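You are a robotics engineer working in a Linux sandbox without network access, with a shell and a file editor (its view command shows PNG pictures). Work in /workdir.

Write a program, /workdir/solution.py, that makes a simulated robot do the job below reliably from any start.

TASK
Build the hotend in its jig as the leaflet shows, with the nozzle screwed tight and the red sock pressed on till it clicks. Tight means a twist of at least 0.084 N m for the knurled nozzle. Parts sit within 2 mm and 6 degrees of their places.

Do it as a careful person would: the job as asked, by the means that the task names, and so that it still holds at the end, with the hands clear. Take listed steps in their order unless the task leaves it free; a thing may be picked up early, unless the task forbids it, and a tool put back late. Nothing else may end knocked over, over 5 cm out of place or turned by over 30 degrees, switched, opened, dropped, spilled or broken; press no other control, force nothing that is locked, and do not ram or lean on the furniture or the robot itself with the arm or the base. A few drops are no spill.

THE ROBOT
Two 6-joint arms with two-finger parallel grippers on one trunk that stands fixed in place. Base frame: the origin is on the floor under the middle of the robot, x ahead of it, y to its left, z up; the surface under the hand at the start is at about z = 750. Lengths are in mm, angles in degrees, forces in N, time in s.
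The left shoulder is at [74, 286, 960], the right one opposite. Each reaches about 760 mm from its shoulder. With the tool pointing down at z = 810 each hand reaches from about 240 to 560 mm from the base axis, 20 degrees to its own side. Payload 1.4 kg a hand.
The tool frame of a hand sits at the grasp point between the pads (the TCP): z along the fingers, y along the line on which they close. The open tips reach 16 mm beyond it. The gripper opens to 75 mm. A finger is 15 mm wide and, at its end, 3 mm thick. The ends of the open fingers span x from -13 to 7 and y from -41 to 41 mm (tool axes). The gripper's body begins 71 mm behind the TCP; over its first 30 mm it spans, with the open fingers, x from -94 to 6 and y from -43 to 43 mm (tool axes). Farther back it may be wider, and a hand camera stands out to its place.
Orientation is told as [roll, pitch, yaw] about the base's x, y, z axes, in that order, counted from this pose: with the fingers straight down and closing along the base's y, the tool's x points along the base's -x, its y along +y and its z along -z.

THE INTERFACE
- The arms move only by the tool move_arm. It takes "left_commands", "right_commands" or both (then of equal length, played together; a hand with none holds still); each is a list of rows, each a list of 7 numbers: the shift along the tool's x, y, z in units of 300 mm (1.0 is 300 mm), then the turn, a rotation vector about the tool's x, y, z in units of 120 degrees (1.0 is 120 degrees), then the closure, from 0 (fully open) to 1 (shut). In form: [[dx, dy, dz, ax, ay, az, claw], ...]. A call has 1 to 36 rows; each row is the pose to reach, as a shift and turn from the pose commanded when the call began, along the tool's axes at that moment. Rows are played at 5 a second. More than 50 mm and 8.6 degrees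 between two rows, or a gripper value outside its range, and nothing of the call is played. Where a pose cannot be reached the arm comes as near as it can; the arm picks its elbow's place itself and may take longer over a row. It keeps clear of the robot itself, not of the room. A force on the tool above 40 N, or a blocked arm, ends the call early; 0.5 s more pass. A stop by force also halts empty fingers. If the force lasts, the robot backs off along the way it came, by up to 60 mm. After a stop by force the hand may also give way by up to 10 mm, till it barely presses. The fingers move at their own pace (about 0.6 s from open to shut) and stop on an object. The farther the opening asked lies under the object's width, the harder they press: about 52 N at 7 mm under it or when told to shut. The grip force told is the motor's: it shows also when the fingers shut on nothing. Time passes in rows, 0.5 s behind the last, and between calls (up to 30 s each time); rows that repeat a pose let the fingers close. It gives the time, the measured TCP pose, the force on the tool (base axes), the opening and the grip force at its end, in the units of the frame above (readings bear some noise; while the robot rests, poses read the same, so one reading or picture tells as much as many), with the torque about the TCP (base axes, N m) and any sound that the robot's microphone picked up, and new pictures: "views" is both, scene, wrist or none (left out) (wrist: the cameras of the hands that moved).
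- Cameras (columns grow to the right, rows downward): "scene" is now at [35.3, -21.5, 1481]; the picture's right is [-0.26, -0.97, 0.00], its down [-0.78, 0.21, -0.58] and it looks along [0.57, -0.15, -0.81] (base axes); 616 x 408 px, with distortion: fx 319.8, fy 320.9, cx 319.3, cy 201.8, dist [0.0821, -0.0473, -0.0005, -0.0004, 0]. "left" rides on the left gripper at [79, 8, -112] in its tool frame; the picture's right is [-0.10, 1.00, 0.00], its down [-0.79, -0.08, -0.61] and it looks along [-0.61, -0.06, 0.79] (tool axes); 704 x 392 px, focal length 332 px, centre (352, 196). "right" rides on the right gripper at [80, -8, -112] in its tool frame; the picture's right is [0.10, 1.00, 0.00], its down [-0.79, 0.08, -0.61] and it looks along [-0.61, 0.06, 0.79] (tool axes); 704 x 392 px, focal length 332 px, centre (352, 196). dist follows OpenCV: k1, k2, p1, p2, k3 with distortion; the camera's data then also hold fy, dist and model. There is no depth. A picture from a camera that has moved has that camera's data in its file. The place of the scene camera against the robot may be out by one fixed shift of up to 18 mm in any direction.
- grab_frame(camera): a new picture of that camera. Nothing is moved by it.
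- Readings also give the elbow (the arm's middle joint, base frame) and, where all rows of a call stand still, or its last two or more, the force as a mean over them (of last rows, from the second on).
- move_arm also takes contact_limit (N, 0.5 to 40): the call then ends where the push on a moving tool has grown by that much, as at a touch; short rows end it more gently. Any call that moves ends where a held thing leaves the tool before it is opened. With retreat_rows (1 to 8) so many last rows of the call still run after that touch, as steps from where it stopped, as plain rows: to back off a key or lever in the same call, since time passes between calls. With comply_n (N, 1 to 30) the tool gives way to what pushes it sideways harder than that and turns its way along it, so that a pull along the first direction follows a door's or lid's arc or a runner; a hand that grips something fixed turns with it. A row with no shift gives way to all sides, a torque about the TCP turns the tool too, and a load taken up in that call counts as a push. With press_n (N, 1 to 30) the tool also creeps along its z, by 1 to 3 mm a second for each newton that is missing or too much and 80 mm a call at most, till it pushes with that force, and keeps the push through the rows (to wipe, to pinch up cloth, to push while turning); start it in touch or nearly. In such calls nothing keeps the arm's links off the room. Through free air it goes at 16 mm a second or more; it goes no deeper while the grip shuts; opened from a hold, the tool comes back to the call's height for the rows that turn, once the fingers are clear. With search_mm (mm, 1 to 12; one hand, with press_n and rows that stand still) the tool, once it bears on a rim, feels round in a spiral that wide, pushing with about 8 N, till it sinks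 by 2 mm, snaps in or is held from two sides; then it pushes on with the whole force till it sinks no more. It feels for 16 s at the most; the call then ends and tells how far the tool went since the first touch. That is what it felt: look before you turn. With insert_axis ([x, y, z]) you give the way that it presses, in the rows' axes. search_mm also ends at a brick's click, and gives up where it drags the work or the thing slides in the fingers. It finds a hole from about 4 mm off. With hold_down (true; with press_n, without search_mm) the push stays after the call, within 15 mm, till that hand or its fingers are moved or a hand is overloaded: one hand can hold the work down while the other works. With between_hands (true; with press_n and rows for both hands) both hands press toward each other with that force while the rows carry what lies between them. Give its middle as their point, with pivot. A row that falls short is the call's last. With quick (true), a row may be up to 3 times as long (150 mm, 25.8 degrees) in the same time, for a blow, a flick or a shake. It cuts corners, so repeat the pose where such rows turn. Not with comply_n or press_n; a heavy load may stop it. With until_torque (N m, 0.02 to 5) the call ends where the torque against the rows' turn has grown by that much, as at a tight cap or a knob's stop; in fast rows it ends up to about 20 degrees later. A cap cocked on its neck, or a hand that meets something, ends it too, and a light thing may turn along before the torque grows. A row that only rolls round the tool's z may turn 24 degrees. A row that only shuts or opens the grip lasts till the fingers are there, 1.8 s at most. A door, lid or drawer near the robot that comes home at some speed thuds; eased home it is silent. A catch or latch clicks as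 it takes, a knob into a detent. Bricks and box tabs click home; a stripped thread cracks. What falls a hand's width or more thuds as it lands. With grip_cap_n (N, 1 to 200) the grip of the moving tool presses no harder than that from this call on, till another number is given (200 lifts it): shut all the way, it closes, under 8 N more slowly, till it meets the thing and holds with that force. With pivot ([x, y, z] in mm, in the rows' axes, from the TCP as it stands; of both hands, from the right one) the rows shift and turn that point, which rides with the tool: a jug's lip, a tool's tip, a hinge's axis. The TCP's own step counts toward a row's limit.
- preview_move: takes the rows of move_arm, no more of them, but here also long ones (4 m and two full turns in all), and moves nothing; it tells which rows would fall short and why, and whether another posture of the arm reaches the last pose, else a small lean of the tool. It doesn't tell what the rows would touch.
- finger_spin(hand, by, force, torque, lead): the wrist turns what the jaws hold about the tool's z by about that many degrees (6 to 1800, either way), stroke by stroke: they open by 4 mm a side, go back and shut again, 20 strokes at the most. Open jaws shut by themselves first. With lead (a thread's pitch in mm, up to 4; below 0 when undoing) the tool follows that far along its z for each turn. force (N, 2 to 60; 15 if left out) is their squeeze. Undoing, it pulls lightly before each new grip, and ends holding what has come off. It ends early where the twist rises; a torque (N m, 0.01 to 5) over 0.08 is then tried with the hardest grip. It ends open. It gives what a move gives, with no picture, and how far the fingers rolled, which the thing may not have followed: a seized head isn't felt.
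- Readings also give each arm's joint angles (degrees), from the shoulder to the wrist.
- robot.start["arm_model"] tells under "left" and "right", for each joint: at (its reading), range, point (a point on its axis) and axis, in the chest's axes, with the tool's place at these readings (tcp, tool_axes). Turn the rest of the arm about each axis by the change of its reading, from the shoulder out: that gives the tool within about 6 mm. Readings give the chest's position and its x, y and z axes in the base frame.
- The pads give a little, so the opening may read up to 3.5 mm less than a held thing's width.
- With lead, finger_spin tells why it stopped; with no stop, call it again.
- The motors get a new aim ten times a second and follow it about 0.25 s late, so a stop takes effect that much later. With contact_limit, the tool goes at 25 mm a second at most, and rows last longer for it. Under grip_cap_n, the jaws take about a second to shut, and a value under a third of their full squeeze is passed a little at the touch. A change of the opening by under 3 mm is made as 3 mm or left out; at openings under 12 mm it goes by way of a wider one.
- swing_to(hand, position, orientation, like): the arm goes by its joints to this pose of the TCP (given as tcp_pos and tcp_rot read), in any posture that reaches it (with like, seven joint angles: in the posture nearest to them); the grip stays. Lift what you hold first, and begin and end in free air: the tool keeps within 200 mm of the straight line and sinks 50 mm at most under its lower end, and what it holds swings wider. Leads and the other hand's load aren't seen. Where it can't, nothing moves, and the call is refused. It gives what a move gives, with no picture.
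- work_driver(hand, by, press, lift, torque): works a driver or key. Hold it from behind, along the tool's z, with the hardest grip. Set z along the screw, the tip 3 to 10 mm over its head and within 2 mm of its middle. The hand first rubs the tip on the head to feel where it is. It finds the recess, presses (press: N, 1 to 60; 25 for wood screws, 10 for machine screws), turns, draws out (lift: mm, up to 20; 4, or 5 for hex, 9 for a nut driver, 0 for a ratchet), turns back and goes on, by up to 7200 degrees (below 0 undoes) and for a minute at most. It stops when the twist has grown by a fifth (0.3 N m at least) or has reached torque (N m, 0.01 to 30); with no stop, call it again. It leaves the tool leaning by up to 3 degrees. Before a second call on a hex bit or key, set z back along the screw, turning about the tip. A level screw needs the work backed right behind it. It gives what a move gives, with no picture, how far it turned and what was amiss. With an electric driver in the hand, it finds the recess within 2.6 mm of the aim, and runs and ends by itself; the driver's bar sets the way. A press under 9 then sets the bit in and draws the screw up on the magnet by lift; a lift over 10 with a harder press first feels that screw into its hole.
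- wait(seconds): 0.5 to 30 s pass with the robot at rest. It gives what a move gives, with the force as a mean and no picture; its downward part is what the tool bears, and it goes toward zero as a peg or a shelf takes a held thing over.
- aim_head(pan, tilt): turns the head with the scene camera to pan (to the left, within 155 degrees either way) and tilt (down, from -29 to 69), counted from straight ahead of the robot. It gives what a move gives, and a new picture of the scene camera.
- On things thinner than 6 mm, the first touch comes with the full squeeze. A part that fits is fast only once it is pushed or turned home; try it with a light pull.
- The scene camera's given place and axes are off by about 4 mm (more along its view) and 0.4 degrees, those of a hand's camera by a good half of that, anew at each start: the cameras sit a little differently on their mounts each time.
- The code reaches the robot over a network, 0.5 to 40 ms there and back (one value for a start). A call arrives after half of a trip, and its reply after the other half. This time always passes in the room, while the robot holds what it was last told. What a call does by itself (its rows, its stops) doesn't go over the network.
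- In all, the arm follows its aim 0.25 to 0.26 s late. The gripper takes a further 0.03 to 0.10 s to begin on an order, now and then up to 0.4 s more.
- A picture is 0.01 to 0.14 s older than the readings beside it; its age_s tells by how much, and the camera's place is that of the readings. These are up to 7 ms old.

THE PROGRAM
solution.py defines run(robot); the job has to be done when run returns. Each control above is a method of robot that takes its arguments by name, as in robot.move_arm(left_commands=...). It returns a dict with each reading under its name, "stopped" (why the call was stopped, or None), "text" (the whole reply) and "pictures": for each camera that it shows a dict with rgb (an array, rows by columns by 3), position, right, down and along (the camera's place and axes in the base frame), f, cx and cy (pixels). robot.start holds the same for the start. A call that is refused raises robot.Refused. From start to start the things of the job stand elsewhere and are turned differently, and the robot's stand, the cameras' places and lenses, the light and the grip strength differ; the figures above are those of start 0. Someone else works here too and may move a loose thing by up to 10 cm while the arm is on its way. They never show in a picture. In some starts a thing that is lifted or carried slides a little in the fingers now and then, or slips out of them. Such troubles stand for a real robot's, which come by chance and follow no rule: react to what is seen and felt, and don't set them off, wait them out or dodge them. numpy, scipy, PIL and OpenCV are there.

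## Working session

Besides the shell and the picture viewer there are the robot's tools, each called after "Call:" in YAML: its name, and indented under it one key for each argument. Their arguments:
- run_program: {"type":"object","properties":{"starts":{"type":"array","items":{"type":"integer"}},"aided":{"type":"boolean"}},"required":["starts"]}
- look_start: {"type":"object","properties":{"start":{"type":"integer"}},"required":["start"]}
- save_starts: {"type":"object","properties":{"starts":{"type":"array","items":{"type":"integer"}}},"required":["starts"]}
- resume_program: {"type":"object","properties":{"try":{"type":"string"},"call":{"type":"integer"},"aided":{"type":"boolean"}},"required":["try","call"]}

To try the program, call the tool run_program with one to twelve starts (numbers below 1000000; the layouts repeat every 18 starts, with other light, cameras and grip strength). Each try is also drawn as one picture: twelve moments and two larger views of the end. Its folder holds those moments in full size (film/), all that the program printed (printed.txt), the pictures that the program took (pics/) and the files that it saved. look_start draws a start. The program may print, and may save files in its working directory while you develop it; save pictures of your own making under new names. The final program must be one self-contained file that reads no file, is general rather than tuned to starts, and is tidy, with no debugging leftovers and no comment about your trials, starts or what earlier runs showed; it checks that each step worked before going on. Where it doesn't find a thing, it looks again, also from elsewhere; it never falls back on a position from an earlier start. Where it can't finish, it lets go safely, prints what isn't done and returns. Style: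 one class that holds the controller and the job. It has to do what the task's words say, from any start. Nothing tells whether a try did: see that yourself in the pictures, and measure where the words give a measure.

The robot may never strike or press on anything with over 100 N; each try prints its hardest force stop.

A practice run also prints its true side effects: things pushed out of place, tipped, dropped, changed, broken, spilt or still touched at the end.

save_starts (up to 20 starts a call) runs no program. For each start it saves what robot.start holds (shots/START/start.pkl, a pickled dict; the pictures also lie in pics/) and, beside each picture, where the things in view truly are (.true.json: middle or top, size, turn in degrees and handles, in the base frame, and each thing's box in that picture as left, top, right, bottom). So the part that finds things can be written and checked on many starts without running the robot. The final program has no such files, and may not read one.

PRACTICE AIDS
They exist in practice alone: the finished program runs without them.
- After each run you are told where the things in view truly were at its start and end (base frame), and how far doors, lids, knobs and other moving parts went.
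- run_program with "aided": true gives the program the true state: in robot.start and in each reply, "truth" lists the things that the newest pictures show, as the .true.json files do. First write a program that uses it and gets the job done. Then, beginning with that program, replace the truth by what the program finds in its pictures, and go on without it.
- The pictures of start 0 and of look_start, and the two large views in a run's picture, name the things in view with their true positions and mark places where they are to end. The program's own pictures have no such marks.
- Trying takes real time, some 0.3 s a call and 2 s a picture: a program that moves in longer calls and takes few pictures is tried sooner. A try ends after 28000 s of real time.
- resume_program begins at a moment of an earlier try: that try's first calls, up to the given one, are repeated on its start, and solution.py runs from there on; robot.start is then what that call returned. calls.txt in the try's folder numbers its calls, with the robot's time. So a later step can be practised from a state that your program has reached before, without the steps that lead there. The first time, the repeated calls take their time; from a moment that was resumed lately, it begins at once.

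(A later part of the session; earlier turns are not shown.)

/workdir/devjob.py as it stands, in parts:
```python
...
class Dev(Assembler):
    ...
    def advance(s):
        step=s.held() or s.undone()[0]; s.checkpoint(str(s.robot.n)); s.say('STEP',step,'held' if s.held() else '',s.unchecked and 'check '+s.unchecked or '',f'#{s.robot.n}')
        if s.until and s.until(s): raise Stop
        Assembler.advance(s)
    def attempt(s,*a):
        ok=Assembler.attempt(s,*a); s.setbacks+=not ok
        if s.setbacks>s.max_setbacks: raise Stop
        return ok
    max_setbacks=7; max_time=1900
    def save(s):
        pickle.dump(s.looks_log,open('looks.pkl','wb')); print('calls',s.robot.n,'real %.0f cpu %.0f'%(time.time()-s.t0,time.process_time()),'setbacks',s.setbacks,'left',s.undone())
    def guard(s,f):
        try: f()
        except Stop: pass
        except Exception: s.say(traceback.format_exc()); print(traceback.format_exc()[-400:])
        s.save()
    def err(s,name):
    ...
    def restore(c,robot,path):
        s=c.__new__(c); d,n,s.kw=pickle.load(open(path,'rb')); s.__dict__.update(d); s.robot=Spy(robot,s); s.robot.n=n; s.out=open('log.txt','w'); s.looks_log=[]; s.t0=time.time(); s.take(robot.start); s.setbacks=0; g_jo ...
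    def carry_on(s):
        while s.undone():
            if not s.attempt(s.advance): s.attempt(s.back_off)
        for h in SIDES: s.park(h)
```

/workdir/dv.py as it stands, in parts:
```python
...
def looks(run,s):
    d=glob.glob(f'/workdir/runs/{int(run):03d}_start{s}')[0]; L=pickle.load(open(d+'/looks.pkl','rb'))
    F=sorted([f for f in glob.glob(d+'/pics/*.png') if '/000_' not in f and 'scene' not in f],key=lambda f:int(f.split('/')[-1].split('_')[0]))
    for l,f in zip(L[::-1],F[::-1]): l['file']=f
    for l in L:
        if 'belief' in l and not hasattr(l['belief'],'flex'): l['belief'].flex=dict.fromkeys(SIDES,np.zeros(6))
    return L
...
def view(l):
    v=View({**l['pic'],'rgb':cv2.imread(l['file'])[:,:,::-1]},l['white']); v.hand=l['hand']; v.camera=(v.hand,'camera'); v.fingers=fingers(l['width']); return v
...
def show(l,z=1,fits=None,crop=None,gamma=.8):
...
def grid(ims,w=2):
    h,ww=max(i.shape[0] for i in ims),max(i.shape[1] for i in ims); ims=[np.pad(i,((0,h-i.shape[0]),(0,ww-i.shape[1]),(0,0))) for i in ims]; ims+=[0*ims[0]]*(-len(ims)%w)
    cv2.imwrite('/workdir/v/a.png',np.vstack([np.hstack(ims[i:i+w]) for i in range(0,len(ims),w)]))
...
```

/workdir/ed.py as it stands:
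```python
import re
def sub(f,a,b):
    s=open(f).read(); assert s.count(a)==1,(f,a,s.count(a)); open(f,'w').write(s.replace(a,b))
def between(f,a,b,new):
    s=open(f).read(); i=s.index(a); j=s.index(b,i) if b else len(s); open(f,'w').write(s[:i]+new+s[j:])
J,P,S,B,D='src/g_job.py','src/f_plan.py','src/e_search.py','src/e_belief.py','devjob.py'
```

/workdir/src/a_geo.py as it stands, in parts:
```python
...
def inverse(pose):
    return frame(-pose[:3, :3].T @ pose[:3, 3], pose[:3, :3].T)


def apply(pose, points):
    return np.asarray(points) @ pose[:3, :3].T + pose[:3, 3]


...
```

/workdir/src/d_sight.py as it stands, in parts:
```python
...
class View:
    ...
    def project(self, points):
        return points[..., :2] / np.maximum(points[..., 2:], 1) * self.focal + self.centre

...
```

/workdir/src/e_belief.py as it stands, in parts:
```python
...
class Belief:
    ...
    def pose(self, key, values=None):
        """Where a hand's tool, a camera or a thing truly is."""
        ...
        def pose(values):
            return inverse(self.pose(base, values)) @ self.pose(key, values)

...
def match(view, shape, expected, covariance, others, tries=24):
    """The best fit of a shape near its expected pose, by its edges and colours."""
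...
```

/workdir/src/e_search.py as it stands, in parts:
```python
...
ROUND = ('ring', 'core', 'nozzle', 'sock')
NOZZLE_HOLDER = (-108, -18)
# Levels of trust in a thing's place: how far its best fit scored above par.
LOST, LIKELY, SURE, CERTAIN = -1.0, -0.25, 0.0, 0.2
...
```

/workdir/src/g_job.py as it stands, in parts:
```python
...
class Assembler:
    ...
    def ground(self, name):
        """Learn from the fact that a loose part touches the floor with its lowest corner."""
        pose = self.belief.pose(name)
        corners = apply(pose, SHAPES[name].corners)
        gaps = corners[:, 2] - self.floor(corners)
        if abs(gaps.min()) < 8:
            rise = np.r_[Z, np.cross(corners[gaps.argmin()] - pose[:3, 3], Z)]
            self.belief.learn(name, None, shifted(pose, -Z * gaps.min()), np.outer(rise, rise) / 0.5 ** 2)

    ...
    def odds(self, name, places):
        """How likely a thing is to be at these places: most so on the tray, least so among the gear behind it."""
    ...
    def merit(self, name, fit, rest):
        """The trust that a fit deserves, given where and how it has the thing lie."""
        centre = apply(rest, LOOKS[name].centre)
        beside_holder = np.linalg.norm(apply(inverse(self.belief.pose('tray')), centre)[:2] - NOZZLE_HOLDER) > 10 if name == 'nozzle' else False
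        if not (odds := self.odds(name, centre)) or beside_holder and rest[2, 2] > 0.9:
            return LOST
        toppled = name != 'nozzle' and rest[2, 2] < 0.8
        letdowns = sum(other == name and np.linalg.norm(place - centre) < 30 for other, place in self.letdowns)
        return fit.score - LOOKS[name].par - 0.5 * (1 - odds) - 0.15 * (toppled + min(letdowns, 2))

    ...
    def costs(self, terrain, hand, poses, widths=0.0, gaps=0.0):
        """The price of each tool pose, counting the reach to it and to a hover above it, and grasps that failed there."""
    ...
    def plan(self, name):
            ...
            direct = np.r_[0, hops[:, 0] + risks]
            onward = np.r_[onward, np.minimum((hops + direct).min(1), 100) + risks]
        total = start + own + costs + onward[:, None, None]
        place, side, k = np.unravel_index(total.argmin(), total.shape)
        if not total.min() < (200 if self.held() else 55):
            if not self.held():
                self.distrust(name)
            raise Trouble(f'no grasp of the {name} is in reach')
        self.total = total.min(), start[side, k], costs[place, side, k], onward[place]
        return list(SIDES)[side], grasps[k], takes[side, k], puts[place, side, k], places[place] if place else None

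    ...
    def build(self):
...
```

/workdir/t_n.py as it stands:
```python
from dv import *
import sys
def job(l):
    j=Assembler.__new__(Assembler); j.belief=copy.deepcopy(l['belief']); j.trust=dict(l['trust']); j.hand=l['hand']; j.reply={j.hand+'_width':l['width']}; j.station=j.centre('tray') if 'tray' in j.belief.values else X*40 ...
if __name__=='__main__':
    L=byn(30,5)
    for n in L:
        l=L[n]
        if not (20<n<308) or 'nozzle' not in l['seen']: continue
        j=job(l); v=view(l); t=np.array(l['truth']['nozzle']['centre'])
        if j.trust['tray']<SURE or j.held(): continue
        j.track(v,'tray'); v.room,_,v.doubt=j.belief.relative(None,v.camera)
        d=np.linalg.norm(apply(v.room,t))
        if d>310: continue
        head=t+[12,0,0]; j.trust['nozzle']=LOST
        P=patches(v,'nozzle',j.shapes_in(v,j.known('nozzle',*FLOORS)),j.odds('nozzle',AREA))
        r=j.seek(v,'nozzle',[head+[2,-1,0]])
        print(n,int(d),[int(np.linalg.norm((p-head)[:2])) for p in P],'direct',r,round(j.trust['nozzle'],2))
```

```bash
cd /workdir && export OPENBLAS_NUM_THREADS=1; python3 - <<'E'
from t_n import *
L=looks(33,59); ims=[]
for l in L:
    if 285<=l['n']<307 and any(f[0]=='nozzle' for f in l['fits']):
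        v=view(l); P=[f for f in l['fits'] if f[0]=='nozzle'][-1][2]; c=np.array([704,392])-v.project(apply(P,Z*22))
        ims.append(show(l,4,crop=(c[0]-60,max(c[1]-45,0),c[0]+60,c[1]+45))); last=l
print(last['truth']['nozzle']); j=job(last); T=inverse(j.belief.pose('tray'))@j.belief.pose('nozzle'); print(apply(T,[[0,0,0],[0,0,30],[0,0,38.5],[0,0,44]]))
grid(ims[-3:],3)
E
```

```text
{'name': 'knurled nozzle', 'centre': [479.0, 109.0, 762.0], 'size': [13.0, 13.0, 44.0], 'yaw': 180.0, 'tilt': 88, 'foot_top_z': [754.0, 770.0]}
[[-144.59   36.16   11.36]
 [-164.02   59.01   11.97]
 [-169.53   65.48   12.14]
 [-173.09   69.67   12.25]]
```

View /workdir/v/a.png

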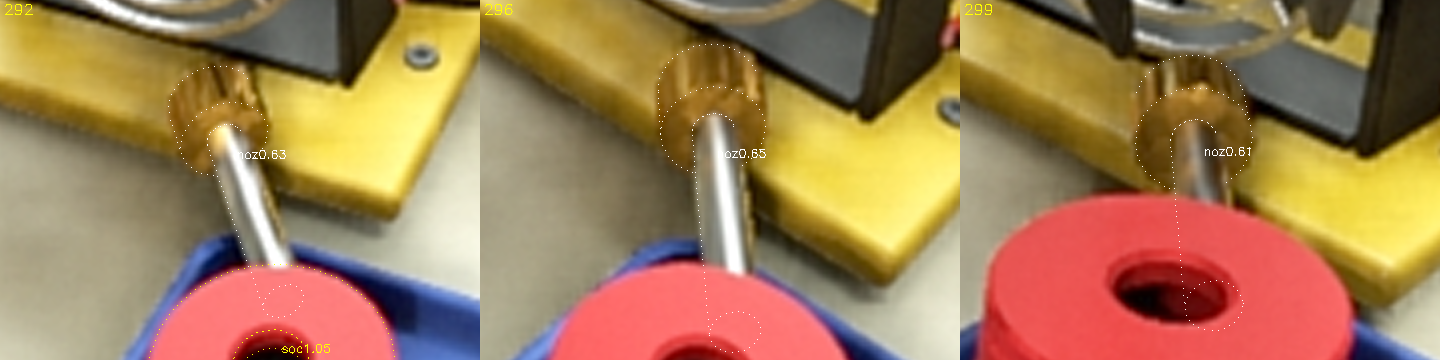

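```bash
cd /workdir && export OPENBLAS_NUM_THREADS=1; python3 - <<'E'
from ed import *
sub(J,'''        """Learn from the fact that a loose part touches the floor with its lowest corner."""''','''        """Learn from the fact that a loose part, unless it lies among the gear, touches the floor with a corner."""''')
sub(J,'''        if abs(gaps.min()) < 8:''','''        if abs(gaps.min()) < 8 and self.odds(name, corners).min() > 0.8:''')
sub(J,'''        beside_holder = np.linalg.norm(apply(inverse(self.belief.pose('tray')), centre)[:2] - NOZZLE_HOLDER) > 10 if name == 'nozzle' else False
        if not (odds := self.odds(name, centre)) or beside_holder and rest[2, 2] > 0.9:
            return LOST
''','''        odds, stands = self.odds(name, centre), name == 'nozzle' and rest[2, 2] > 0.9
        if not odds or stands and np.linalg.norm(apply(self.belief.pose('tray'), NOZZLE_HOLDER) - centre) > 11:
            return LOST
''')
sub(S,"NOZZLE_HOLDER = (-108, -18)","NOZZLE_HOLDER = (-108, -18, 39)")
sub(J,'''        self.total = total.min(), start[side, k], costs[place, side, k], onward[place]
''','''        self.total = total.min(), start[side, k], costs[place, side, k], onward[place]  # DEV
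''')
E
cat > build.py <<'E'
"concatenate src into one file: python3 build.py [out]"
import re,sys,glob
HEAD='''"""Builds the hotend in its jig: cooler, shroud, fan, ring, core, nozzle (screwed tight) and sock (pressed on).

The hand cameras match models of the parts to the edges and colours in their pictures. A Kalman filter joins these
fits with the arms' readings, so that each move is aimed by where the fingers truly are against the part or its seat.
Lengths are in mm; poses are 4 x 4 matrices in the base frame unless told otherwise.
"""
from collections import namedtuple

import cv2
import numpy as np
from numpy.lib.stride_tricks import sliding_window_view
from scipy.linalg import block_diag
from scipy.spatial.transform import Rotation
'''
TITLES={'a_geo':'Geometry','b_shapes':'The shapes of the things','c_arm':'The arms','d_sight':'Pictures','e_belief':'Estimating poses','e_search':'Finding things','f_plan':'Grasps and clearance','g_job':'The controller and the job'}
out=HEAD
for f,title in TITLES.items():
    lines=[l for l in open(f'/workdir/src/{f}.py').read().split('\n') if not re.match(r'(from \S+ )?import ',l) and not l.endswith('# DEV')]
    out+=('\n' if f=='a_geo' else '\n\n')+f'# ======== {title} ========\n\n'+'\n'.join(lines).strip('\n')+'\n'
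open(sys.argv[1] if len(sys.argv)>1 else '/workdir/final.py','w').write(out)
E
python3 build.py && python3 -c "import final" && python3 -m pyflakes final.py 2>&1 | head; awk 'length>120' final.py | wc -l; cat mock.py | head -40; python3 t_rep.py 33 nozzle 59 71
```

```text
python3.13: No module named pyflakes
47
"kinematic smoke test of all code paths (no vision, random outcomes)"
from dv import *
import devjob,g_job,pickle,os,random
from devjob import Dev,Stop
os.makedirs('/tmp/mock',exist_ok=True); os.chdir('/tmp/mock')
class Refused(Exception): pass
class Fake:
    Refused=Refused
    def __init__(s,j): s.j=j; s.r=dict(j.reply); s.r['stopped']=None; s.start=s.r; s.pose={h:j.reading(h) for h in SIDES}; s.cmd={h:j.stands[h]@links(h,j.aim[h])[0] for h in SIDES}; s.t=0
    def reply(s,h,w=None,stopped=None,heard=None):
        r=dict(s.r); T=s.pose[h]; r[h+'_tcp_pos']=T[:3,3].tolist(); r[h+'_tcp_rot']=Rotation.from_matrix(T[:3,:3]@DOWN).as_euler('xyz',degrees=True).tolist()
        if w is not None: r[h+'_width']=w
        s.t+=1; r.update(stopped=stopped,heard=heard,time=s.t,text=''); s.r=r; return r
    def move_arm(s,left_commands=None,right_commands=None,**k):
        h='left' if left_commands else 'right'; rows=np.array(left_commands or right_commands); assert 1<=len(rows)<=36 and np.isfinite(rows).all()
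        d=np.diff(np.r_[[np.zeros(7)],rows],axis=0); assert np.linalg.norm(d[:,:3],axis=1).max()*300<50
        c0=s.cmd[h]; S=s.j.stands[h]; q=solve(h,inverse(S)@s.pose[h])
        for row in rows:
            s.cmd[h]=c0@frame(row[:3]*300,Rotation.from_rotvec(row[3:6]*120,degrees=True).as_matrix()); a=solve(h,inverse(S)@s.cmd[h]); q=np.clip(q,a-lag(a,True),a+lag(a,False))
        s.pose[h]=S@links(h,q)[0]
        f=sys._getframe(); names=[]
        while f: names.append(f.f_code.co_name); f=f.f_back
        w=75*(1-row[6]); j=s.j; stopped=heard=None
        if 'insert' in names and 'follow' in names and 'line' not in names and random.random()<.6: s.pose[h]=shifted(s.pose[h],Z*6)
        if w<1 and (j.held() or 'pick' in names and 'grip_cap_n' in k): w=j.grasp.width-.5
        if w<1 and 'screw' in names: w=12
        if 'until_torque' in k and j.turned>2100 and k['until_torque']<.2: stopped='torque'; s.cmd[h]=s.pose[h]
        if 'press' in names and 'line' not in names and random.random()<.3: heard='snap'
        if j.held() and random.random()<SLIP: w=0
        return s.reply(h,w,stopped,heard)
    def swing_to(s,hand,position,orientation,like):
        s.cmd[hand]=s.pose[hand]=frame(position,Rotation.from_euler('xyz',orientation,degrees=True).as_matrix()@DOWN); return s.reply(hand)
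class M(Dev):
    max_time=1e9; max_setbacks=100
    def look(s): return type('V',(),dict(n=s.robot.n,camera=(s.hand,'camera')))()
    def track(s,v,n,*a): return 1.1
    def seek(s,v,n,p=None):
        if s.trust[n]<SURE:
            if s.belief.pose(n)[2,3]<751 and n in PARTS: s.belief.put(n,shifted(random.choice(resting(n,random.choice(LOOKS[n].rests),30)),[380,-20,750]),spread(*[1]*6))
            s.trust[n]=.3; return True
59 307 old [ 0.2 -0.5 -0.3] new [ 0.5 -0.3 -0.1] tilt 88/88
59 341 old [-3.  -0.3 -0.3] new [-2.5 -0.2 -0.4] tilt 82/82
71 423 old [2.3 5.8 5. ] new [2.9 6.9 0.7] tilt 3/0
```

```bash
cd /workdir && export OPENBLAS_NUM_THREADS=1; sed -n 40,60p mock.py; python3 - <<'E'
from ed import *
sub(D,"s.__dict__.update(d); s.robot","s.letdowns=[]; s.__dict__.update(d); s.robot")
between(D,"    def carry_on(s):",None,"    def carry_on(s): s.build()\n")
sub(D,"max_setbacks=7; max_time=1900","max_setbacks=10; max_time=2100")
E
timeout 500 python3 mock.py /workdir/runs/031_start44/cp_30.pkl 0.006 | tail -5; grep -c . /tmp/mock/log.txt; grep "PRINT\|PLAN" /tmp/mock/log.txt | sed 's/  */ /g' | cut -c1-120 | tail -32
```

```text
            s.trust[n]=.3; return True
        return False
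    def face_label(s,v): return True
    def survey(s): pass
SLIP=float(sys.argv[2]) if len(sys.argv)>2 else 0
j=M.__new__(M); d,n,_=pickle.load(open(sys.argv[1],'rb')); j.__dict__.update(d); j.__dict__.update(dict(turned=0,fumbles=[],unchecked=None,surveyed=True,station=j.centre('tray'))); j.robot=devjob.Spy(Fake(j),j); j.out=open('log.txt','w'); j.looks_log=[]; j.t0=time.time(); g_job.print=j.printed
j.build(); print(j.robot.n,j.setbacks,j.undone())
463 1 []
572
PLAN cooler right [4.2 0.6 0.7 0. ] w28+12 [ 79. -30. -0.] [-57. -30. -0.] 0s
PLAN cooler right [3.7 0. 0.7 0. ] w28+12 [ 79. -30. -0.] [-57. -30. -0.] 0s
PLAN shroud right [5.8 0.7 2.2 0. ] w37+12 [ 1. -30. -0.] [-57. -30. -0.] 0s
PLAN shroud right [5.2 0. 2.2 0. ] w37+12 [ 1. -30. -0.] [-57. -30. -0.] 0s
PLAN fan left [8.3 0.8 0.5 4. ] w30+12 [ 1. -30. 0.] [-90. -30. 0.] STAGE [320. -40. 750.] 4s
PLAN fan left [7.4 0. 0.5 4. ] w30+12 [ 1. -30. 0.] [-90. -30. 0.] STAGE [320. -40. 750.] 4s
PRINT Setback: the fan slipped out of the fingers
PLAN fan right [17.9 0.5 0.3 13.6] w30+12 [-60. -5. -0.] [50. -5. -0.] STAGE [310.4 -51.5 755.1] 4s
PLAN fan right [17.4 0. 0.3 13.6] w30+12 [-60. -5. 0.] [50. -5. -0.] STAGE [310.4 -51.5 755.1] 4s
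PLAN fan left [15.9 6.9 1.5 4. ] w30+12 [50. 35. -0.] [-90. -55. 0.] STAGE [320. -40. 750.] 4s
PLAN fan left [9. 0. 1.5 4. ] w30+12 [50. 35. 0.] [-90. -55. 0.] STAGE [320. -40. 750.] 4s
PLAN fan right [4. 0.4 0.6 0. ] w30+12 [ 90. -25. 0.] [-57. -25. -0.] 0s
PLAN fan right [3.6 0. 0.6 0. ] w30+12 [ 90. -25. -0.] [-57. -25. -0.] 0s
PLAN ring right [7.7 2.6 1.5 0. ] w18+12 [160. 22. 0.] [113. 20. 0.] 1s
PLAN ring right [5. 0. 1.5 0. ] w18+12 [160. 22. 0.] [113. 20. 0.] 0s
PLAN core left [13.8 0.5 0.2 10. ] w20+12 [85. -9. -0.] [-100. -10. 0.] STAGE [321.6 48.9 760. ] 5s
PLAN core left [13.3 0. 0.2 10. ] w20+12 [85. -9. -0.] [-100. -10. 0.] STAGE [321.6 48.9 760. ] 5s
PLAN core right [7.1 1. 2.6 0. ] w20+12 [ 80. -45. 0.] [113. 45. 0.] 1s
PLAN core right [6.1 0. 2.6 0. ] w20+12 [ 80. -45. -0.] [113. 45. 0.] 0s
PLAN nozzle left [14.9 1.5 0.5 5.6] w5.2+6 [-10. -18. 6.] [-60. -27. 0.] STAGE [302.6 -9.9 752.6] 15s
PLAN nozzle left [13.4 0. 0.5 5.6] w5.2+6 [ -7. -18. -4.] [-60. -27. 0.] STAGE [302.6 -9.9 752.6] 14s
PLAN nozzle right [5.7 1.2 1.5 0. ] w12.6+12 [-60. 27. 0.] [ 23. -55. -0.] 1s
PLAN nozzle right [4.5 0. 1.5 0. ] w12.6+12 [-60. 27. 0.] [ 23. -55. -0.] 1s
PLAN sock right [6. 2. 1. 0.] w26+12 [ 49. -46. 0.] [ 33. -45. -0.] 0s
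PLAN sock right [4.8 0. 1.8 0. ] w26+12 [ 39. -46. 1.] [ 3. -45. -0.] 0s
PRINT The hotend is built.
```

Call:
run_program:
  starts: [63,64,71,72,73,75,76,84,85,53,81,82]
  aided: true

```text
start 63: the program ran to its end; ended at 1094 s after 577 calls; force stops 0; side effects: none; picture: runs/034_start63/film.png
truly, at the start (base frame, mm): hotend jig middle [493.0, -93.0, 772.0], turned 180.0 degrees; finned cooler middle [514.0, 40.0, 778.0], turned 161.0 degrees; fan shroud middle [479.0, 93.0, 767.0], turned -90.0 degrees; small fan middle [479.0, 150.0, 769.0], turned -90.0 degrees; insulator ring middle [463.0, 200.0, 759.0], turned -90.0 degrees; heater core middle [422.0, 314.0, 760.0], turned -151.0 degrees; knurled nozzle middle [421.0, 207.0, 756.0], turned -98.0 degrees; silicone sock middle [496.0, 269.0, 765.0], turned -124.0 degrees; battery cell middle [470.0, 425.0, 759.0], turned 0.0 degrees; battery cell middle [460.0, 390.0, 759.0], turned 0.0 degrees; pasted board middle [475.0, 500.0, 756.0], turned -86.0 degrees; rough bracket middle [470.0, 620.0, 771.0], turned -90.0 degrees; leaflet middle [626.0, -115.0, 919.0], turned -90.0 degrees; cell charger test button middle [580.0, 540.0, 775.0], slid to -0.0 (shut 0.0, open 3.0); test fan middle [569.0, 340.0, 792.0], turned to 0.0 degrees (shut 0.0, open 360.0); hotend tray middle [479.0, 155.0, 763.0], turned -90.0 degrees
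truly, at the end (base frame, mm): hotend jig middle [493.0, -93.0, 772.0], turned 180.0 degrees; finned cooler middle [493.0, -101.0, 790.0], turned 180.0 degrees; fan shroud middle [493.0, -95.0, 795.0], turned 179.0 degrees; small fan middle [493.0, -82.0, 799.0], turned 179.0 degrees; insulator ring middle [493.0, -101.0, 815.0], turned 153.0 degrees; heater core middle [494.0, -101.0, 824.0], turned -5.0 degrees; knurled nozzle middle [493.0, -101.0, 824.0], turned 87.0 degrees; silicone sock middle [494.0, -101.0, 833.0], turned -161.0 degrees; battery cell middle [460.0, 390.0, 759.0], turned 0.0 degrees; battery cell middle [470.0, 425.0, 759.0], turned 0.0 degrees; red lead middle [333.0, -620.0, 752.0]; pasted board middle [475.0, 500.0, 756.0], turned -86.0 degrees; red plug middle [424.0, -603.0, 755.0], turned 1.0 degrees; red plug middle [424.0, -637.0, 755.0], turned 15.0 degrees; soldering iron middle [575.0, -340.0, 789.0], turned -90.0 degrees; rough bracket middle [470.0, 620.0, 771.0], turned -90.0 degrees
truly, parts that move: cell charger test button slides from 0 (shut) to 3 (open) mm: -0 at the start, -0 to -0 on the way, -0 at the end; test fan turns from 0 (shut) to 360 (open) degrees: 0 at the start, 0 to 0 on the way, 0 at the end; insert press knob slides from 0 (shut) to 75 (open) mm: -0 at the start, -0 to -0 on the way, -0 at the end; bench power supply output button slides from 0 (shut) to 3 (open) mm: -0 at the start, -0 to -0 on the way, -0 at the end; bench power supply volts dial turns from 0 (shut) to 180 (open) degrees: 0 at the start, 0 to 0 on the way, 0 at the end; bench power supply power switch turns from -7 (shut) to 7 (open) degrees: -7 at the start, -7 to -7 on the way, -7 at the end; heat insert press power switch turns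 from -7 (shut) to 7 (open) degrees: -7 at the start, -7 to -7 on the way, -7 at the end; fume extractor power switch turns from -7 (shut) to 7 (open) degrees: -7 at the start, -7 to -7 on the way, -7 at the end
calls 577 real 3482 cpu 342 setbacks 1 left []

start 64: the program ran to its end; ended at 1119 s after 611 calls; force stops 0; side effects: none; picture: runs/034_start64/film.png
truly, at the start (base frame, mm): hotend jig middle [503.0, -211.0, 772.0], turned -128.0 degrees; finned cooler middle [470.0, -24.0, 774.0], turned 93.0 degrees; fan shroud middle [529.0, -7.0, 767.0], turned -90.0 degrees; small fan middle [529.0, 50.0, 769.0], turned -90.0 degrees; insulator ring middle [513.0, 100.0, 759.0], turned -90.0 degrees; heater core middle [547.0, 135.0, 762.0], turned -90.0 degrees; knurled nozzle middle [491.0, 148.0, 759.0], turned -96.0 degrees; silicone sock middle [538.0, 185.0, 765.0], turned -81.0 degrees; hotend tray middle [529.0, 55.0, 763.0], turned -90.0 degrees; battery cell middle [510.0, 290.0, 759.0], turned 0.0 degrees; battery cell middle [520.0, 325.0, 759.0], turned 0.0 degrees; test fan middle [619.0, 240.0, 792.0], turned to 0.0 degrees (shut 0.0, open 360.0); leaflet middle [676.0, -215.0, 919.0], turned -90.0 degrees; insert press knob middle [716.0, 30.0, 980.0], slid to -0.0 (shut 0.0, open 75.0); pasted board middle [525.0, 400.0, 756.0], turned -86.0 degrees
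truly, at the end (base frame, mm): hotend jig middle [503.0, -211.0, 772.0], turned -129.0 degrees; finned cooler middle [509.0, -216.0, 790.0], turned 52.0 degrees; fan shroud middle [504.0, -211.0, 795.0], turned -129.0 degrees; small fan middle [494.0, -203.0, 799.0], turned -129.0 degrees; insulator ring middle [509.0, -216.0, 815.0], turned 98.0 degrees; heater core middle [509.0, -216.0, 824.0], turned 34.0 degrees; knurled nozzle middle [509.0, -216.0, 824.0], turned 125.0 degrees; silicone sock middle [509.0, -216.0, 833.0], turned -151.0 degrees; pasted board middle [525.0, 400.0, 756.0], turned -86.0 degrees; battery cell middle [520.0, 325.0, 759.0], turned 0.0 degrees; rough bracket middle [520.0, 520.0, 771.0], turned -90.0 degrees; battery cell middle [510.0, 290.0, 759.0], turned 0.0 degrees; reflow hot plate start button middle [552.0, 575.0, 778.0], slid to -0.0 (shut 0.0, open 3.0); red lead middle [383.0, -720.0, 752.0]; soldering iron middle [625.0, -440.0, 789.0], turned -90.0 degrees; iron rest middle [600.0, -440.0, 774.0], turned -90.0 degrees
truly, parts that move: test fan turns from 0 (shut) to 360 (open) degrees: 0 at the start, 0 to 0 on the way, 0 at the end; insert press knob slides from 0 (shut) to 75 (open) mm: -0 at the start, -0 to -0 on the way, -0 at the end; reflow hot plate start button slides from 0 (shut) to 3 (open) mm: -0 at the start, -0 to -0 on the way, -0 at the end; cell charger test button slides from 0 (shut) to 3 (open) mm: -0 at the start, -0 to -0 on the way, -0 at the end; bench power supply output button slides from 0 (shut) to 3 (open) mm: -0 at the start, -0 to -0 on the way, -0 at the end; bench power supply volts dial turns from 0 (shut) to 180 (open) degrees: 0 at the start, 0 to 0 on the way, 0 at the end; bench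 power supply power switch turns from -7 (shut) to 7 (open) degrees: -7 at the start, -7 to -7 on the way, -7 at the end; fume extractor power switch turns from -7 (shut) to 7 (open) degrees: -7 at the start, -7 to -7 on the way, -7 at the end
calls 611 real 3830 cpu 336 setbacks 1 left []

start 71: the program ran to its end; ended at 1054 s after 577 calls; force stops 0; side effects: none; picture: runs/034_start71/film.png
truly, at the start (base frame, mm): hotend jig middle [501.0, -92.0, 772.0], turned -177.0 degrees; finned cooler middle [579.0, -53.0, 767.0], turned 71.0 degrees; fan shroud middle [529.0, 93.0, 767.0], turned -90.0 degrees; small fan middle [529.0, 150.0, 769.0], turned -90.0 degrees; insulator ring middle [513.0, 200.0, 759.0], turned -90.0 degrees; heater core middle [561.0, 224.0, 762.0], turned 176.0 degrees; knurled nozzle middle [511.0, 263.0, 776.0], turned -90.0 degrees; silicone sock middle [545.0, 291.0, 765.0], turned -90.0 degrees; battery cell middle [520.0, 425.0, 759.0], turned 0.0 degrees; battery cell middle [510.0, 390.0, 759.0], turned 0.0 degrees; pasted board middle [525.0, 500.0, 756.0], turned -86.0 degrees; rough bracket middle [520.0, 620.0, 771.0], turned -90.0 degrees; hotend tray middle [529.0, 155.0, 763.0], turned -90.0 degrees; leaflet middle [676.0, -115.0, 919.0], turned -90.0 degrees; cell charger test button middle [630.0, 540.0, 775.0], slid to -0.0 (shut 0.0, open 3.0)
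truly, at the end (base frame, mm): hotend jig middle [501.0, -92.0, 772.0], turned -177.0 degrees; finned cooler middle [501.0, -100.0, 790.0], turned -177.0 degrees; fan shroud middle [501.0, -93.0, 795.0], turned -177.0 degrees; small fan middle [501.0, -80.0, 799.0], turned -177.0 degrees; insulator ring middle [502.0, -100.0, 815.0], turned -144.0 degrees; heater core middle [502.0, -100.0, 824.0], turned 137.0 degrees; knurled nozzle middle [501.0, -100.0, 824.0], turned 169.0 degrees; silicone sock middle [502.0, -100.0, 833.0], turned -122.0 degrees; red lead middle [383.0, -620.0, 752.0]; battery cell middle [510.0, 390.0, 759.0], turned 0.0 degrees; battery cell middle [520.0, 425.0, 759.0], turned 0.0 degrees; red plug middle [474.0, -603.0, 755.0], turned 1.0 degrees; pasted board middle [525.0, 500.0, 756.0], turned -86.0 degrees; red plug middle [475.0, -637.0, 755.0], turned 15.0 degrees; green plug middle [475.0, -671.0, 755.0], turned -180.0 degrees; rough bracket middle [520.0, 620.0, 771.0], turned -90.0 degrees
truly, parts that move: cell charger test button slides from 0 (shut) to 3 (open) mm: -0 at the start, -0 to -0 on the way, -0 at the end; test fan turns from 0 (shut) to 360 (open) degrees: 0 at the start, 0 to 0 on the way, 0 at the end; insert press knob slides from 0 (shut) to 75 (open) mm: -0 at the start, -0 to -0 on the way, -0 at the end; bench power supply output button slides from 0 (shut) to 3 (open) mm: -0 at the start, -0 to -0 on the way, -0 at the end; bench power supply volts dial turns from 0 (shut) to 180 (open) degrees: 0 at the start, 0 to 0 on the way, 0 at the end; bench power supply power switch turns from -7 (shut) to 7 (open) degrees: -7 at the start, -7 to -7 on the way, -7 at the end; fume extractor power switch turns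 from -7 (shut) to 7 (open) degrees: -7 at the start, -7 to -7 on the way, -7 at the end; soldering station power switch turns from -7 (shut) to 7 (open) degrees: -7 at the start, -7 to -7 on the way, -7 at the end
calls 577 real 3401 cpu 316 setbacks 0 left []

start 72: the program ran to its end; ended at 876 s after 504 calls; force stops 0; side effects: none; picture: runs/034_start72/film.png
truly, at the start (base frame, mm): hotend jig middle [517.0, -348.0, 772.0], turned -82.0 degrees; finned cooler middle [503.0, -191.0, 778.0], turned -74.0 degrees; fan shroud middle [535.0, -112.0, 767.0], turned -86.0 degrees; small fan middle [531.0, -55.0, 769.0], turned -86.0 degrees; insulator ring middle [512.0, -6.0, 759.0], turned -86.0 degrees; heater core middle [564.0, 16.0, 762.0], turned 80.0 degrees; knurled nozzle middle [506.0, 57.0, 776.0], turned -86.0 degrees; silicone sock middle [538.0, 87.0, 765.0], turned -86.0 degrees; rough bracket middle [520.0, 420.0, 771.0], turned -90.0 degrees; reflow hot plate start button middle [552.0, 475.0, 778.0], slid to -0.0 (shut 0.0, open 3.0); pasted board middle [525.0, 300.0, 756.0], turned -86.0 degrees; battery cell middle [520.0, 225.0, 759.0], turned 0.0 degrees; battery cell middle [510.0, 190.0, 759.0], turned 0.0 degrees; leaflet middle [676.0, -315.0, 919.0], turned -90.0 degrees; cell charger test button middle [630.0, 340.0, 775.0], slid to -0.0 (shut 0.0, open 3.0); soldering iron middle [625.0, -540.0, 789.0], turned -90.0 degrees
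truly, at the end (base frame, mm): hotend jig middle [517.0, -348.0, 772.0], turned -83.0 degrees; finned cooler middle [525.0, -347.0, 790.0], turned -82.0 degrees; fan shroud middle [518.0, -348.0, 795.0], turned -82.0 degrees; small fan middle [505.0, -350.0, 799.0], turned -82.0 degrees; insulator ring middle [525.0, -347.0, 815.0], turned -107.0 degrees; silicone sock middle [525.0, -347.0, 833.0], turned -156.0 degrees; rough bracket middle [520.0, 420.0, 771.0], turned -90.0 degrees; reflow hot plate start button middle [552.0, 475.0, 778.0], slid to -0.0 (shut 0.0, open 3.0); pasted board middle [525.0, 300.0, 756.0], turned -86.0 degrees; battery cell middle [520.0, 225.0, 759.0], turned 0.0 degrees; battery cell middle [510.0, 190.0, 759.0], turned 0.0 degrees; soldering iron middle [625.0, -540.0, 789.0], turned -90.0 degrees; soldering iron cord middle [606.0, -478.0, 756.0]; cell charger test button middle [630.0, 340.0, 775.0], slid to -0.0 (shut 0.0, open 3.0); iron rest middle [600.0, -540.0, 774.0], turned -90.0 degrees; leaflet middle [676.0, -315.0, 919.0], turned -90.0 degrees
truly, parts that move: reflow hot plate start button slides from 0 (shut) to 3 (open) mm: -0 at the start, -0 to -0 on the way, -0 at the end; cell charger test button slides from 0 (shut) to 3 (open) mm: -0 at the start, -0 to -0 on the way, -0 at the end; test fan turns from 0 (shut) to 360 (open) degrees: 0 at the start, 0 to 0 on the way, 0 at the end; bench power supply volts dial turns from 0 (shut) to 180 (open) degrees: 0 at the start, 0 to 0 on the way, 0 at the end; bench power supply output button slides from 0 (shut) to 3 (open) mm: -0 at the start, -0 to -0 on the way, -0 at the end; insert press knob slides from 0 (shut) to 75 (open) mm: -0 at the start, -0 to -0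 on the way, -0 at the end; bench power supply power switch turns from -7 (shut) to 7 (open) degrees: -7 at the start, -7 to -7 on the way, -7 at the end; heat insert press power switch turns from -7 (shut) to 7 (open) degrees: -7 at the start, -7 to -7 on the way, -7 at the end
calls 504 real 2885 cpu 238 setbacks 0 left []

start 73: the program ran to its end; ended at 1017 s after 561 calls; force stops 0; side effects: none; picture: runs/034_start73/film.png
truly, at the start (base frame, mm): hotend jig middle [511.0, -311.0, 772.0], turned -22.0 degrees; finned cooler middle [493.0, -185.0, 778.0], turned 160.0 degrees; fan shroud middle [521.0, -125.0, 767.0], turned -75.0 degrees; small fan middle [534.0, -57.0, 769.0], turned -92.0 degrees; insulator ring middle [520.0, -6.0, 759.0], turned -92.0 degrees; heater core middle [556.0, 27.0, 762.0], turned -92.0 degrees; knurled nozzle middle [506.0, 112.0, 761.0], turned 134.0 degrees; silicone sock middle [556.0, 84.0, 765.0], turned -92.0 degrees; battery cell middle [510.0, 190.0, 759.0], turned 0.0 degrees; hotend tray middle [534.0, -52.0, 763.0], turned -92.0 degrees; battery cell middle [520.0, 225.0, 759.0], turned 0.0 degrees; leaflet middle [676.0, -315.0, 919.0], turned -90.0 degrees; test fan middle [619.0, 140.0, 792.0], turned to 0.0 degrees (shut 0.0, open 360.0); pasted board middle [525.0, 300.0, 756.0], turned -86.0 degrees; soldering iron cord middle [606.0, -478.0, 756.0]
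truly, at the end (base frame, mm): hotend jig middle [511.0, -311.0, 772.0], turned -22.0 degrees; finned cooler middle [514.0, -304.0, 790.0], turned 158.0 degrees; fan shroud middle [512.0, -310.0, 795.0], turned -22.0 degrees; small fan middle [507.0, -322.0, 799.0], turned -22.0 degrees; insulator ring middle [514.0, -304.0, 815.0], turned -59.0 degrees; silicone sock middle [514.0, -303.0, 833.0], turned -155.0 degrees; rough bracket middle [520.0, 420.0, 771.0], turned -90.0 degrees; reflow hot plate start button middle [552.0, 475.0, 778.0], slid to -0.0 (shut 0.0, open 3.0); pasted board middle [525.0, 300.0, 756.0], turned -86.0 degrees; battery cell middle [520.0, 225.0, 759.0], turned 0.0 degrees; battery cell middle [510.0, 190.0, 759.0], turned 0.0 degrees; soldering iron middle [625.0, -540.0, 789.0], turned -90.0 degrees; soldering iron cord middle [606.0, -478.0, 756.0]; iron rest middle [600.0, -540.0, 774.0], turned -90.0 degrees; cell charger test button middle [630.0, 340.0, 775.0], slid to -0.0 (shut 0.0, open 3.0); leaflet middle [676.0, -315.0, 919.0], turned -90.0 degrees
truly, parts that move: test fan turns from 0 (shut) to 360 (open) degrees: 0 at the start, 0 to 0 on the way, 0 at the end; reflow hot plate start button slides from 0 (shut) to 3 (open) mm: -0 at the start, -0 to -0 on the way, -0 at the end; cell charger test button slides from 0 (shut) to 3 (open) mm: -0 at the start, -0 to -0 on the way, -0 at the end; bench power supply volts dial turns from 0 (shut) to 180 (open) degrees: 0 at the start, 0 to 0 on the way, 0 at the end; insert press knob slides from 0 (shut) to 75 (open) mm: -0 at the start, -0 to -0 on the way, -0 at the end; bench power supply output button slides from 0 (shut) to 3 (open) mm: -0 at the start, -0 to -0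 on the way, -0 at the end; bench power supply power switch turns from -7 (shut) to 7 (open) degrees: -7 at the start, -7 to -7 on the way, -7 at the end; heat insert press power switch turns from -7 (shut) to 7 (open) degrees: -7 at the start, -7 to -7 on the way, -7 at the end
calls 561 real 3509 cpu 287 setbacks 1 left []

start 75: the program ran to its end; ended at 1063 s after 597 calls; force stops 0; side effects: none; picture: runs/034_start75/film.png
truly, at the start (base frame, mm): hotend jig middle [486.0, -222.0, 772.0], turned 26.0 degrees; finned cooler middle [479.0, -120.0, 779.0], turned -90.0 degrees; fan shroud middle [479.0, -57.0, 767.0], turned -90.0 degrees; small fan middle [479.0, 0.0, 769.0], turned -90.0 degrees; insulator ring middle [463.0, 50.0, 759.0], turned -90.0 degrees; heater core middle [507.0, 73.0, 762.0], turned 146.0 degrees; knurled nozzle middle [439.0, 156.0, 761.0], turned -75.0 degrees; silicone sock middle [482.0, 145.0, 765.0], turned 100.0 degrees; hotend tray middle [479.0, 5.0, 763.0], turned -90.0 degrees; battery cell middle [460.0, 240.0, 759.0], turned 0.0 degrees; battery cell middle [470.0, 275.0, 759.0], turned 0.0 degrees; test fan middle [569.0, 190.0, 792.0], turned to 0.0 degrees (shut 0.0, open 360.0); leaflet middle [626.0, -265.0, 919.0], turned -90.0 degrees; insert press knob middle [666.0, -20.0, 980.0], slid to -0.0 (shut 0.0, open 75.0); pasted board middle [475.0, 350.0, 756.0], turned -86.0 degrees; bench power supply volts dial middle [649.0, 222.0, 825.0], turned to 0.0 degrees (shut 0.0, open 180.0)
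truly, at the end (base frame, mm): hotend jig middle [486.0, -222.0, 772.0], turned 26.0 degrees; finned cooler middle [482.0, -215.0, 790.0], turned -153.0 degrees; fan shroud middle [485.0, -221.0, 795.0], turned 27.0 degrees; small fan middle [491.0, -232.0, 799.0], turned 27.0 degrees; insulator ring middle [482.0, -215.0, 815.0], turned -136.0 degrees; knurled nozzle middle [482.0, -215.0, 824.0], turned 163.0 degrees; silicone sock middle [482.0, -215.0, 833.0], turned 94.0 degrees; rough bracket middle [470.0, 470.0, 771.0], turned -90.0 degrees; pasted board middle [475.0, 350.0, 756.0], turned -86.0 degrees; battery cell middle [470.0, 275.0, 759.0], turned 0.0 degrees; reflow hot plate start button middle [502.0, 525.0, 778.0], slid to -0.0 (shut 0.0, open 3.0); battery cell middle [460.0, 240.0, 759.0], turned 0.0 degrees; soldering iron middle [575.0, -490.0, 789.0], turned -90.0 degrees; cell charger test button middle [580.0, 390.0, 775.0], slid to -0.0 (shut 0.0, open 3.0); iron rest middle [550.0, -490.0, 774.0], turned -90.0 degrees; soldering iron cord middle [556.0, -428.0, 756.0]
truly, parts that move: test fan turns from 0 (shut) to 360 (open) degrees: 0 at the start, 0 to 0 on the way, 0 at the end; insert press knob slides from 0 (shut) to 75 (open) mm: -0 at the start, -0 to -0 on the way, -0 at the end; bench power supply volts dial turns from 0 (shut) to 180 (open) degrees: 0 at the start, 0 to 0 on the way, 0 at the end; reflow hot plate start button slides from 0 (shut) to 3 (open) mm: -0 at the start, -0 to -0 on the way, -0 at the end; cell charger test button slides from 0 (shut) to 3 (open) mm: -0 at the start, -0 to -0 on the way, -0 at the end; bench power supply output button slides from 0 (shut) to 3 (open) mm: -0 at the start, -0 to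 -0 on the way, -0 at the end; bench power supply power switch turns from -7 (shut) to 7 (open) degrees: -7 at the start, -7 to -7 on the way, -7 at the end; fume extractor power switch turns from -7 (shut) to 7 (open) degrees: -7 at the start, -7 to -7 on the way, -7 at the end
calls 597 real 3654 cpu 306 setbacks 1 left []

start 76: the program ran to its end; ended at 1308 s after 738 calls; force stops 0; side effects: none; picture: runs/034_start76/film.png
truly, at the start (base frame, mm): hotend jig middle [526.0, -277.0, 772.0], turned -102.0 degrees; finned cooler middle [558.0, -175.0, 778.0], turned 109.0 degrees; fan shroud middle [506.0, -131.0, 767.0], turned -179.0 degrees; small fan middle [529.0, -50.0, 769.0], turned -90.0 degrees; insulator ring middle [513.0, 0.0, 759.0], turned -90.0 degrees; heater core middle [471.0, 66.0, 758.0], turned 141.0 degrees; knurled nozzle middle [494.0, 108.0, 762.0], turned -7.0 degrees; silicone sock middle [550.0, 64.0, 765.0], turned 81.0 degrees; rough bracket middle [520.0, 420.0, 771.0], turned -90.0 degrees; reflow hot plate start button middle [552.0, 475.0, 778.0], slid to -0.0 (shut 0.0, open 3.0); pasted board middle [525.0, 300.0, 756.0], turned -86.0 degrees; hotend tray middle [529.0, -45.0, 763.0], turned -90.0 degrees; battery cell middle [520.0, 225.0, 759.0], turned 0.0 degrees; leaflet middle [676.0, -315.0, 919.0], turned -90.0 degrees; battery cell middle [510.0, 190.0, 759.0], turned 0.0 degrees; cell charger test button middle [630.0, 340.0, 775.0], slid to -0.0 (shut 0.0, open 3.0)
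truly, at the end (base frame, mm): hotend jig middle [526.0, -277.0, 772.0], turned -102.0 degrees; finned cooler middle [534.0, -279.0, 790.0], turned 78.0 degrees; fan shroud middle [527.0, -277.0, 795.0], turned -101.0 degrees; small fan middle [515.0, -275.0, 799.0], turned -101.0 degrees; insulator ring middle [534.0, -279.0, 815.0], turned -143.0 degrees; silicone sock middle [534.0, -279.0, 833.0], turned 4.0 degrees; rough bracket middle [520.0, 420.0, 771.0], turned -90.0 degrees; reflow hot plate start button middle [552.0, 475.0, 778.0], slid to -0.0 (shut 0.0, open 3.0); pasted board middle [525.0, 300.0, 756.0], turned -86.0 degrees; battery cell middle [520.0, 225.0, 759.0], turned 0.0 degrees; battery cell middle [510.0, 190.0, 759.0], turned 0.0 degrees; soldering iron middle [625.0, -540.0, 789.0], turned -90.0 degrees; soldering iron cord middle [606.0, -478.0, 756.0]; iron rest middle [600.0, -540.0, 774.0], turned -90.0 degrees; cell charger test button middle [630.0, 340.0, 775.0], slid to -0.0 (shut 0.0, open 3.0); leaflet middle [676.0, -315.0, 919.0], turned -90.0 degrees
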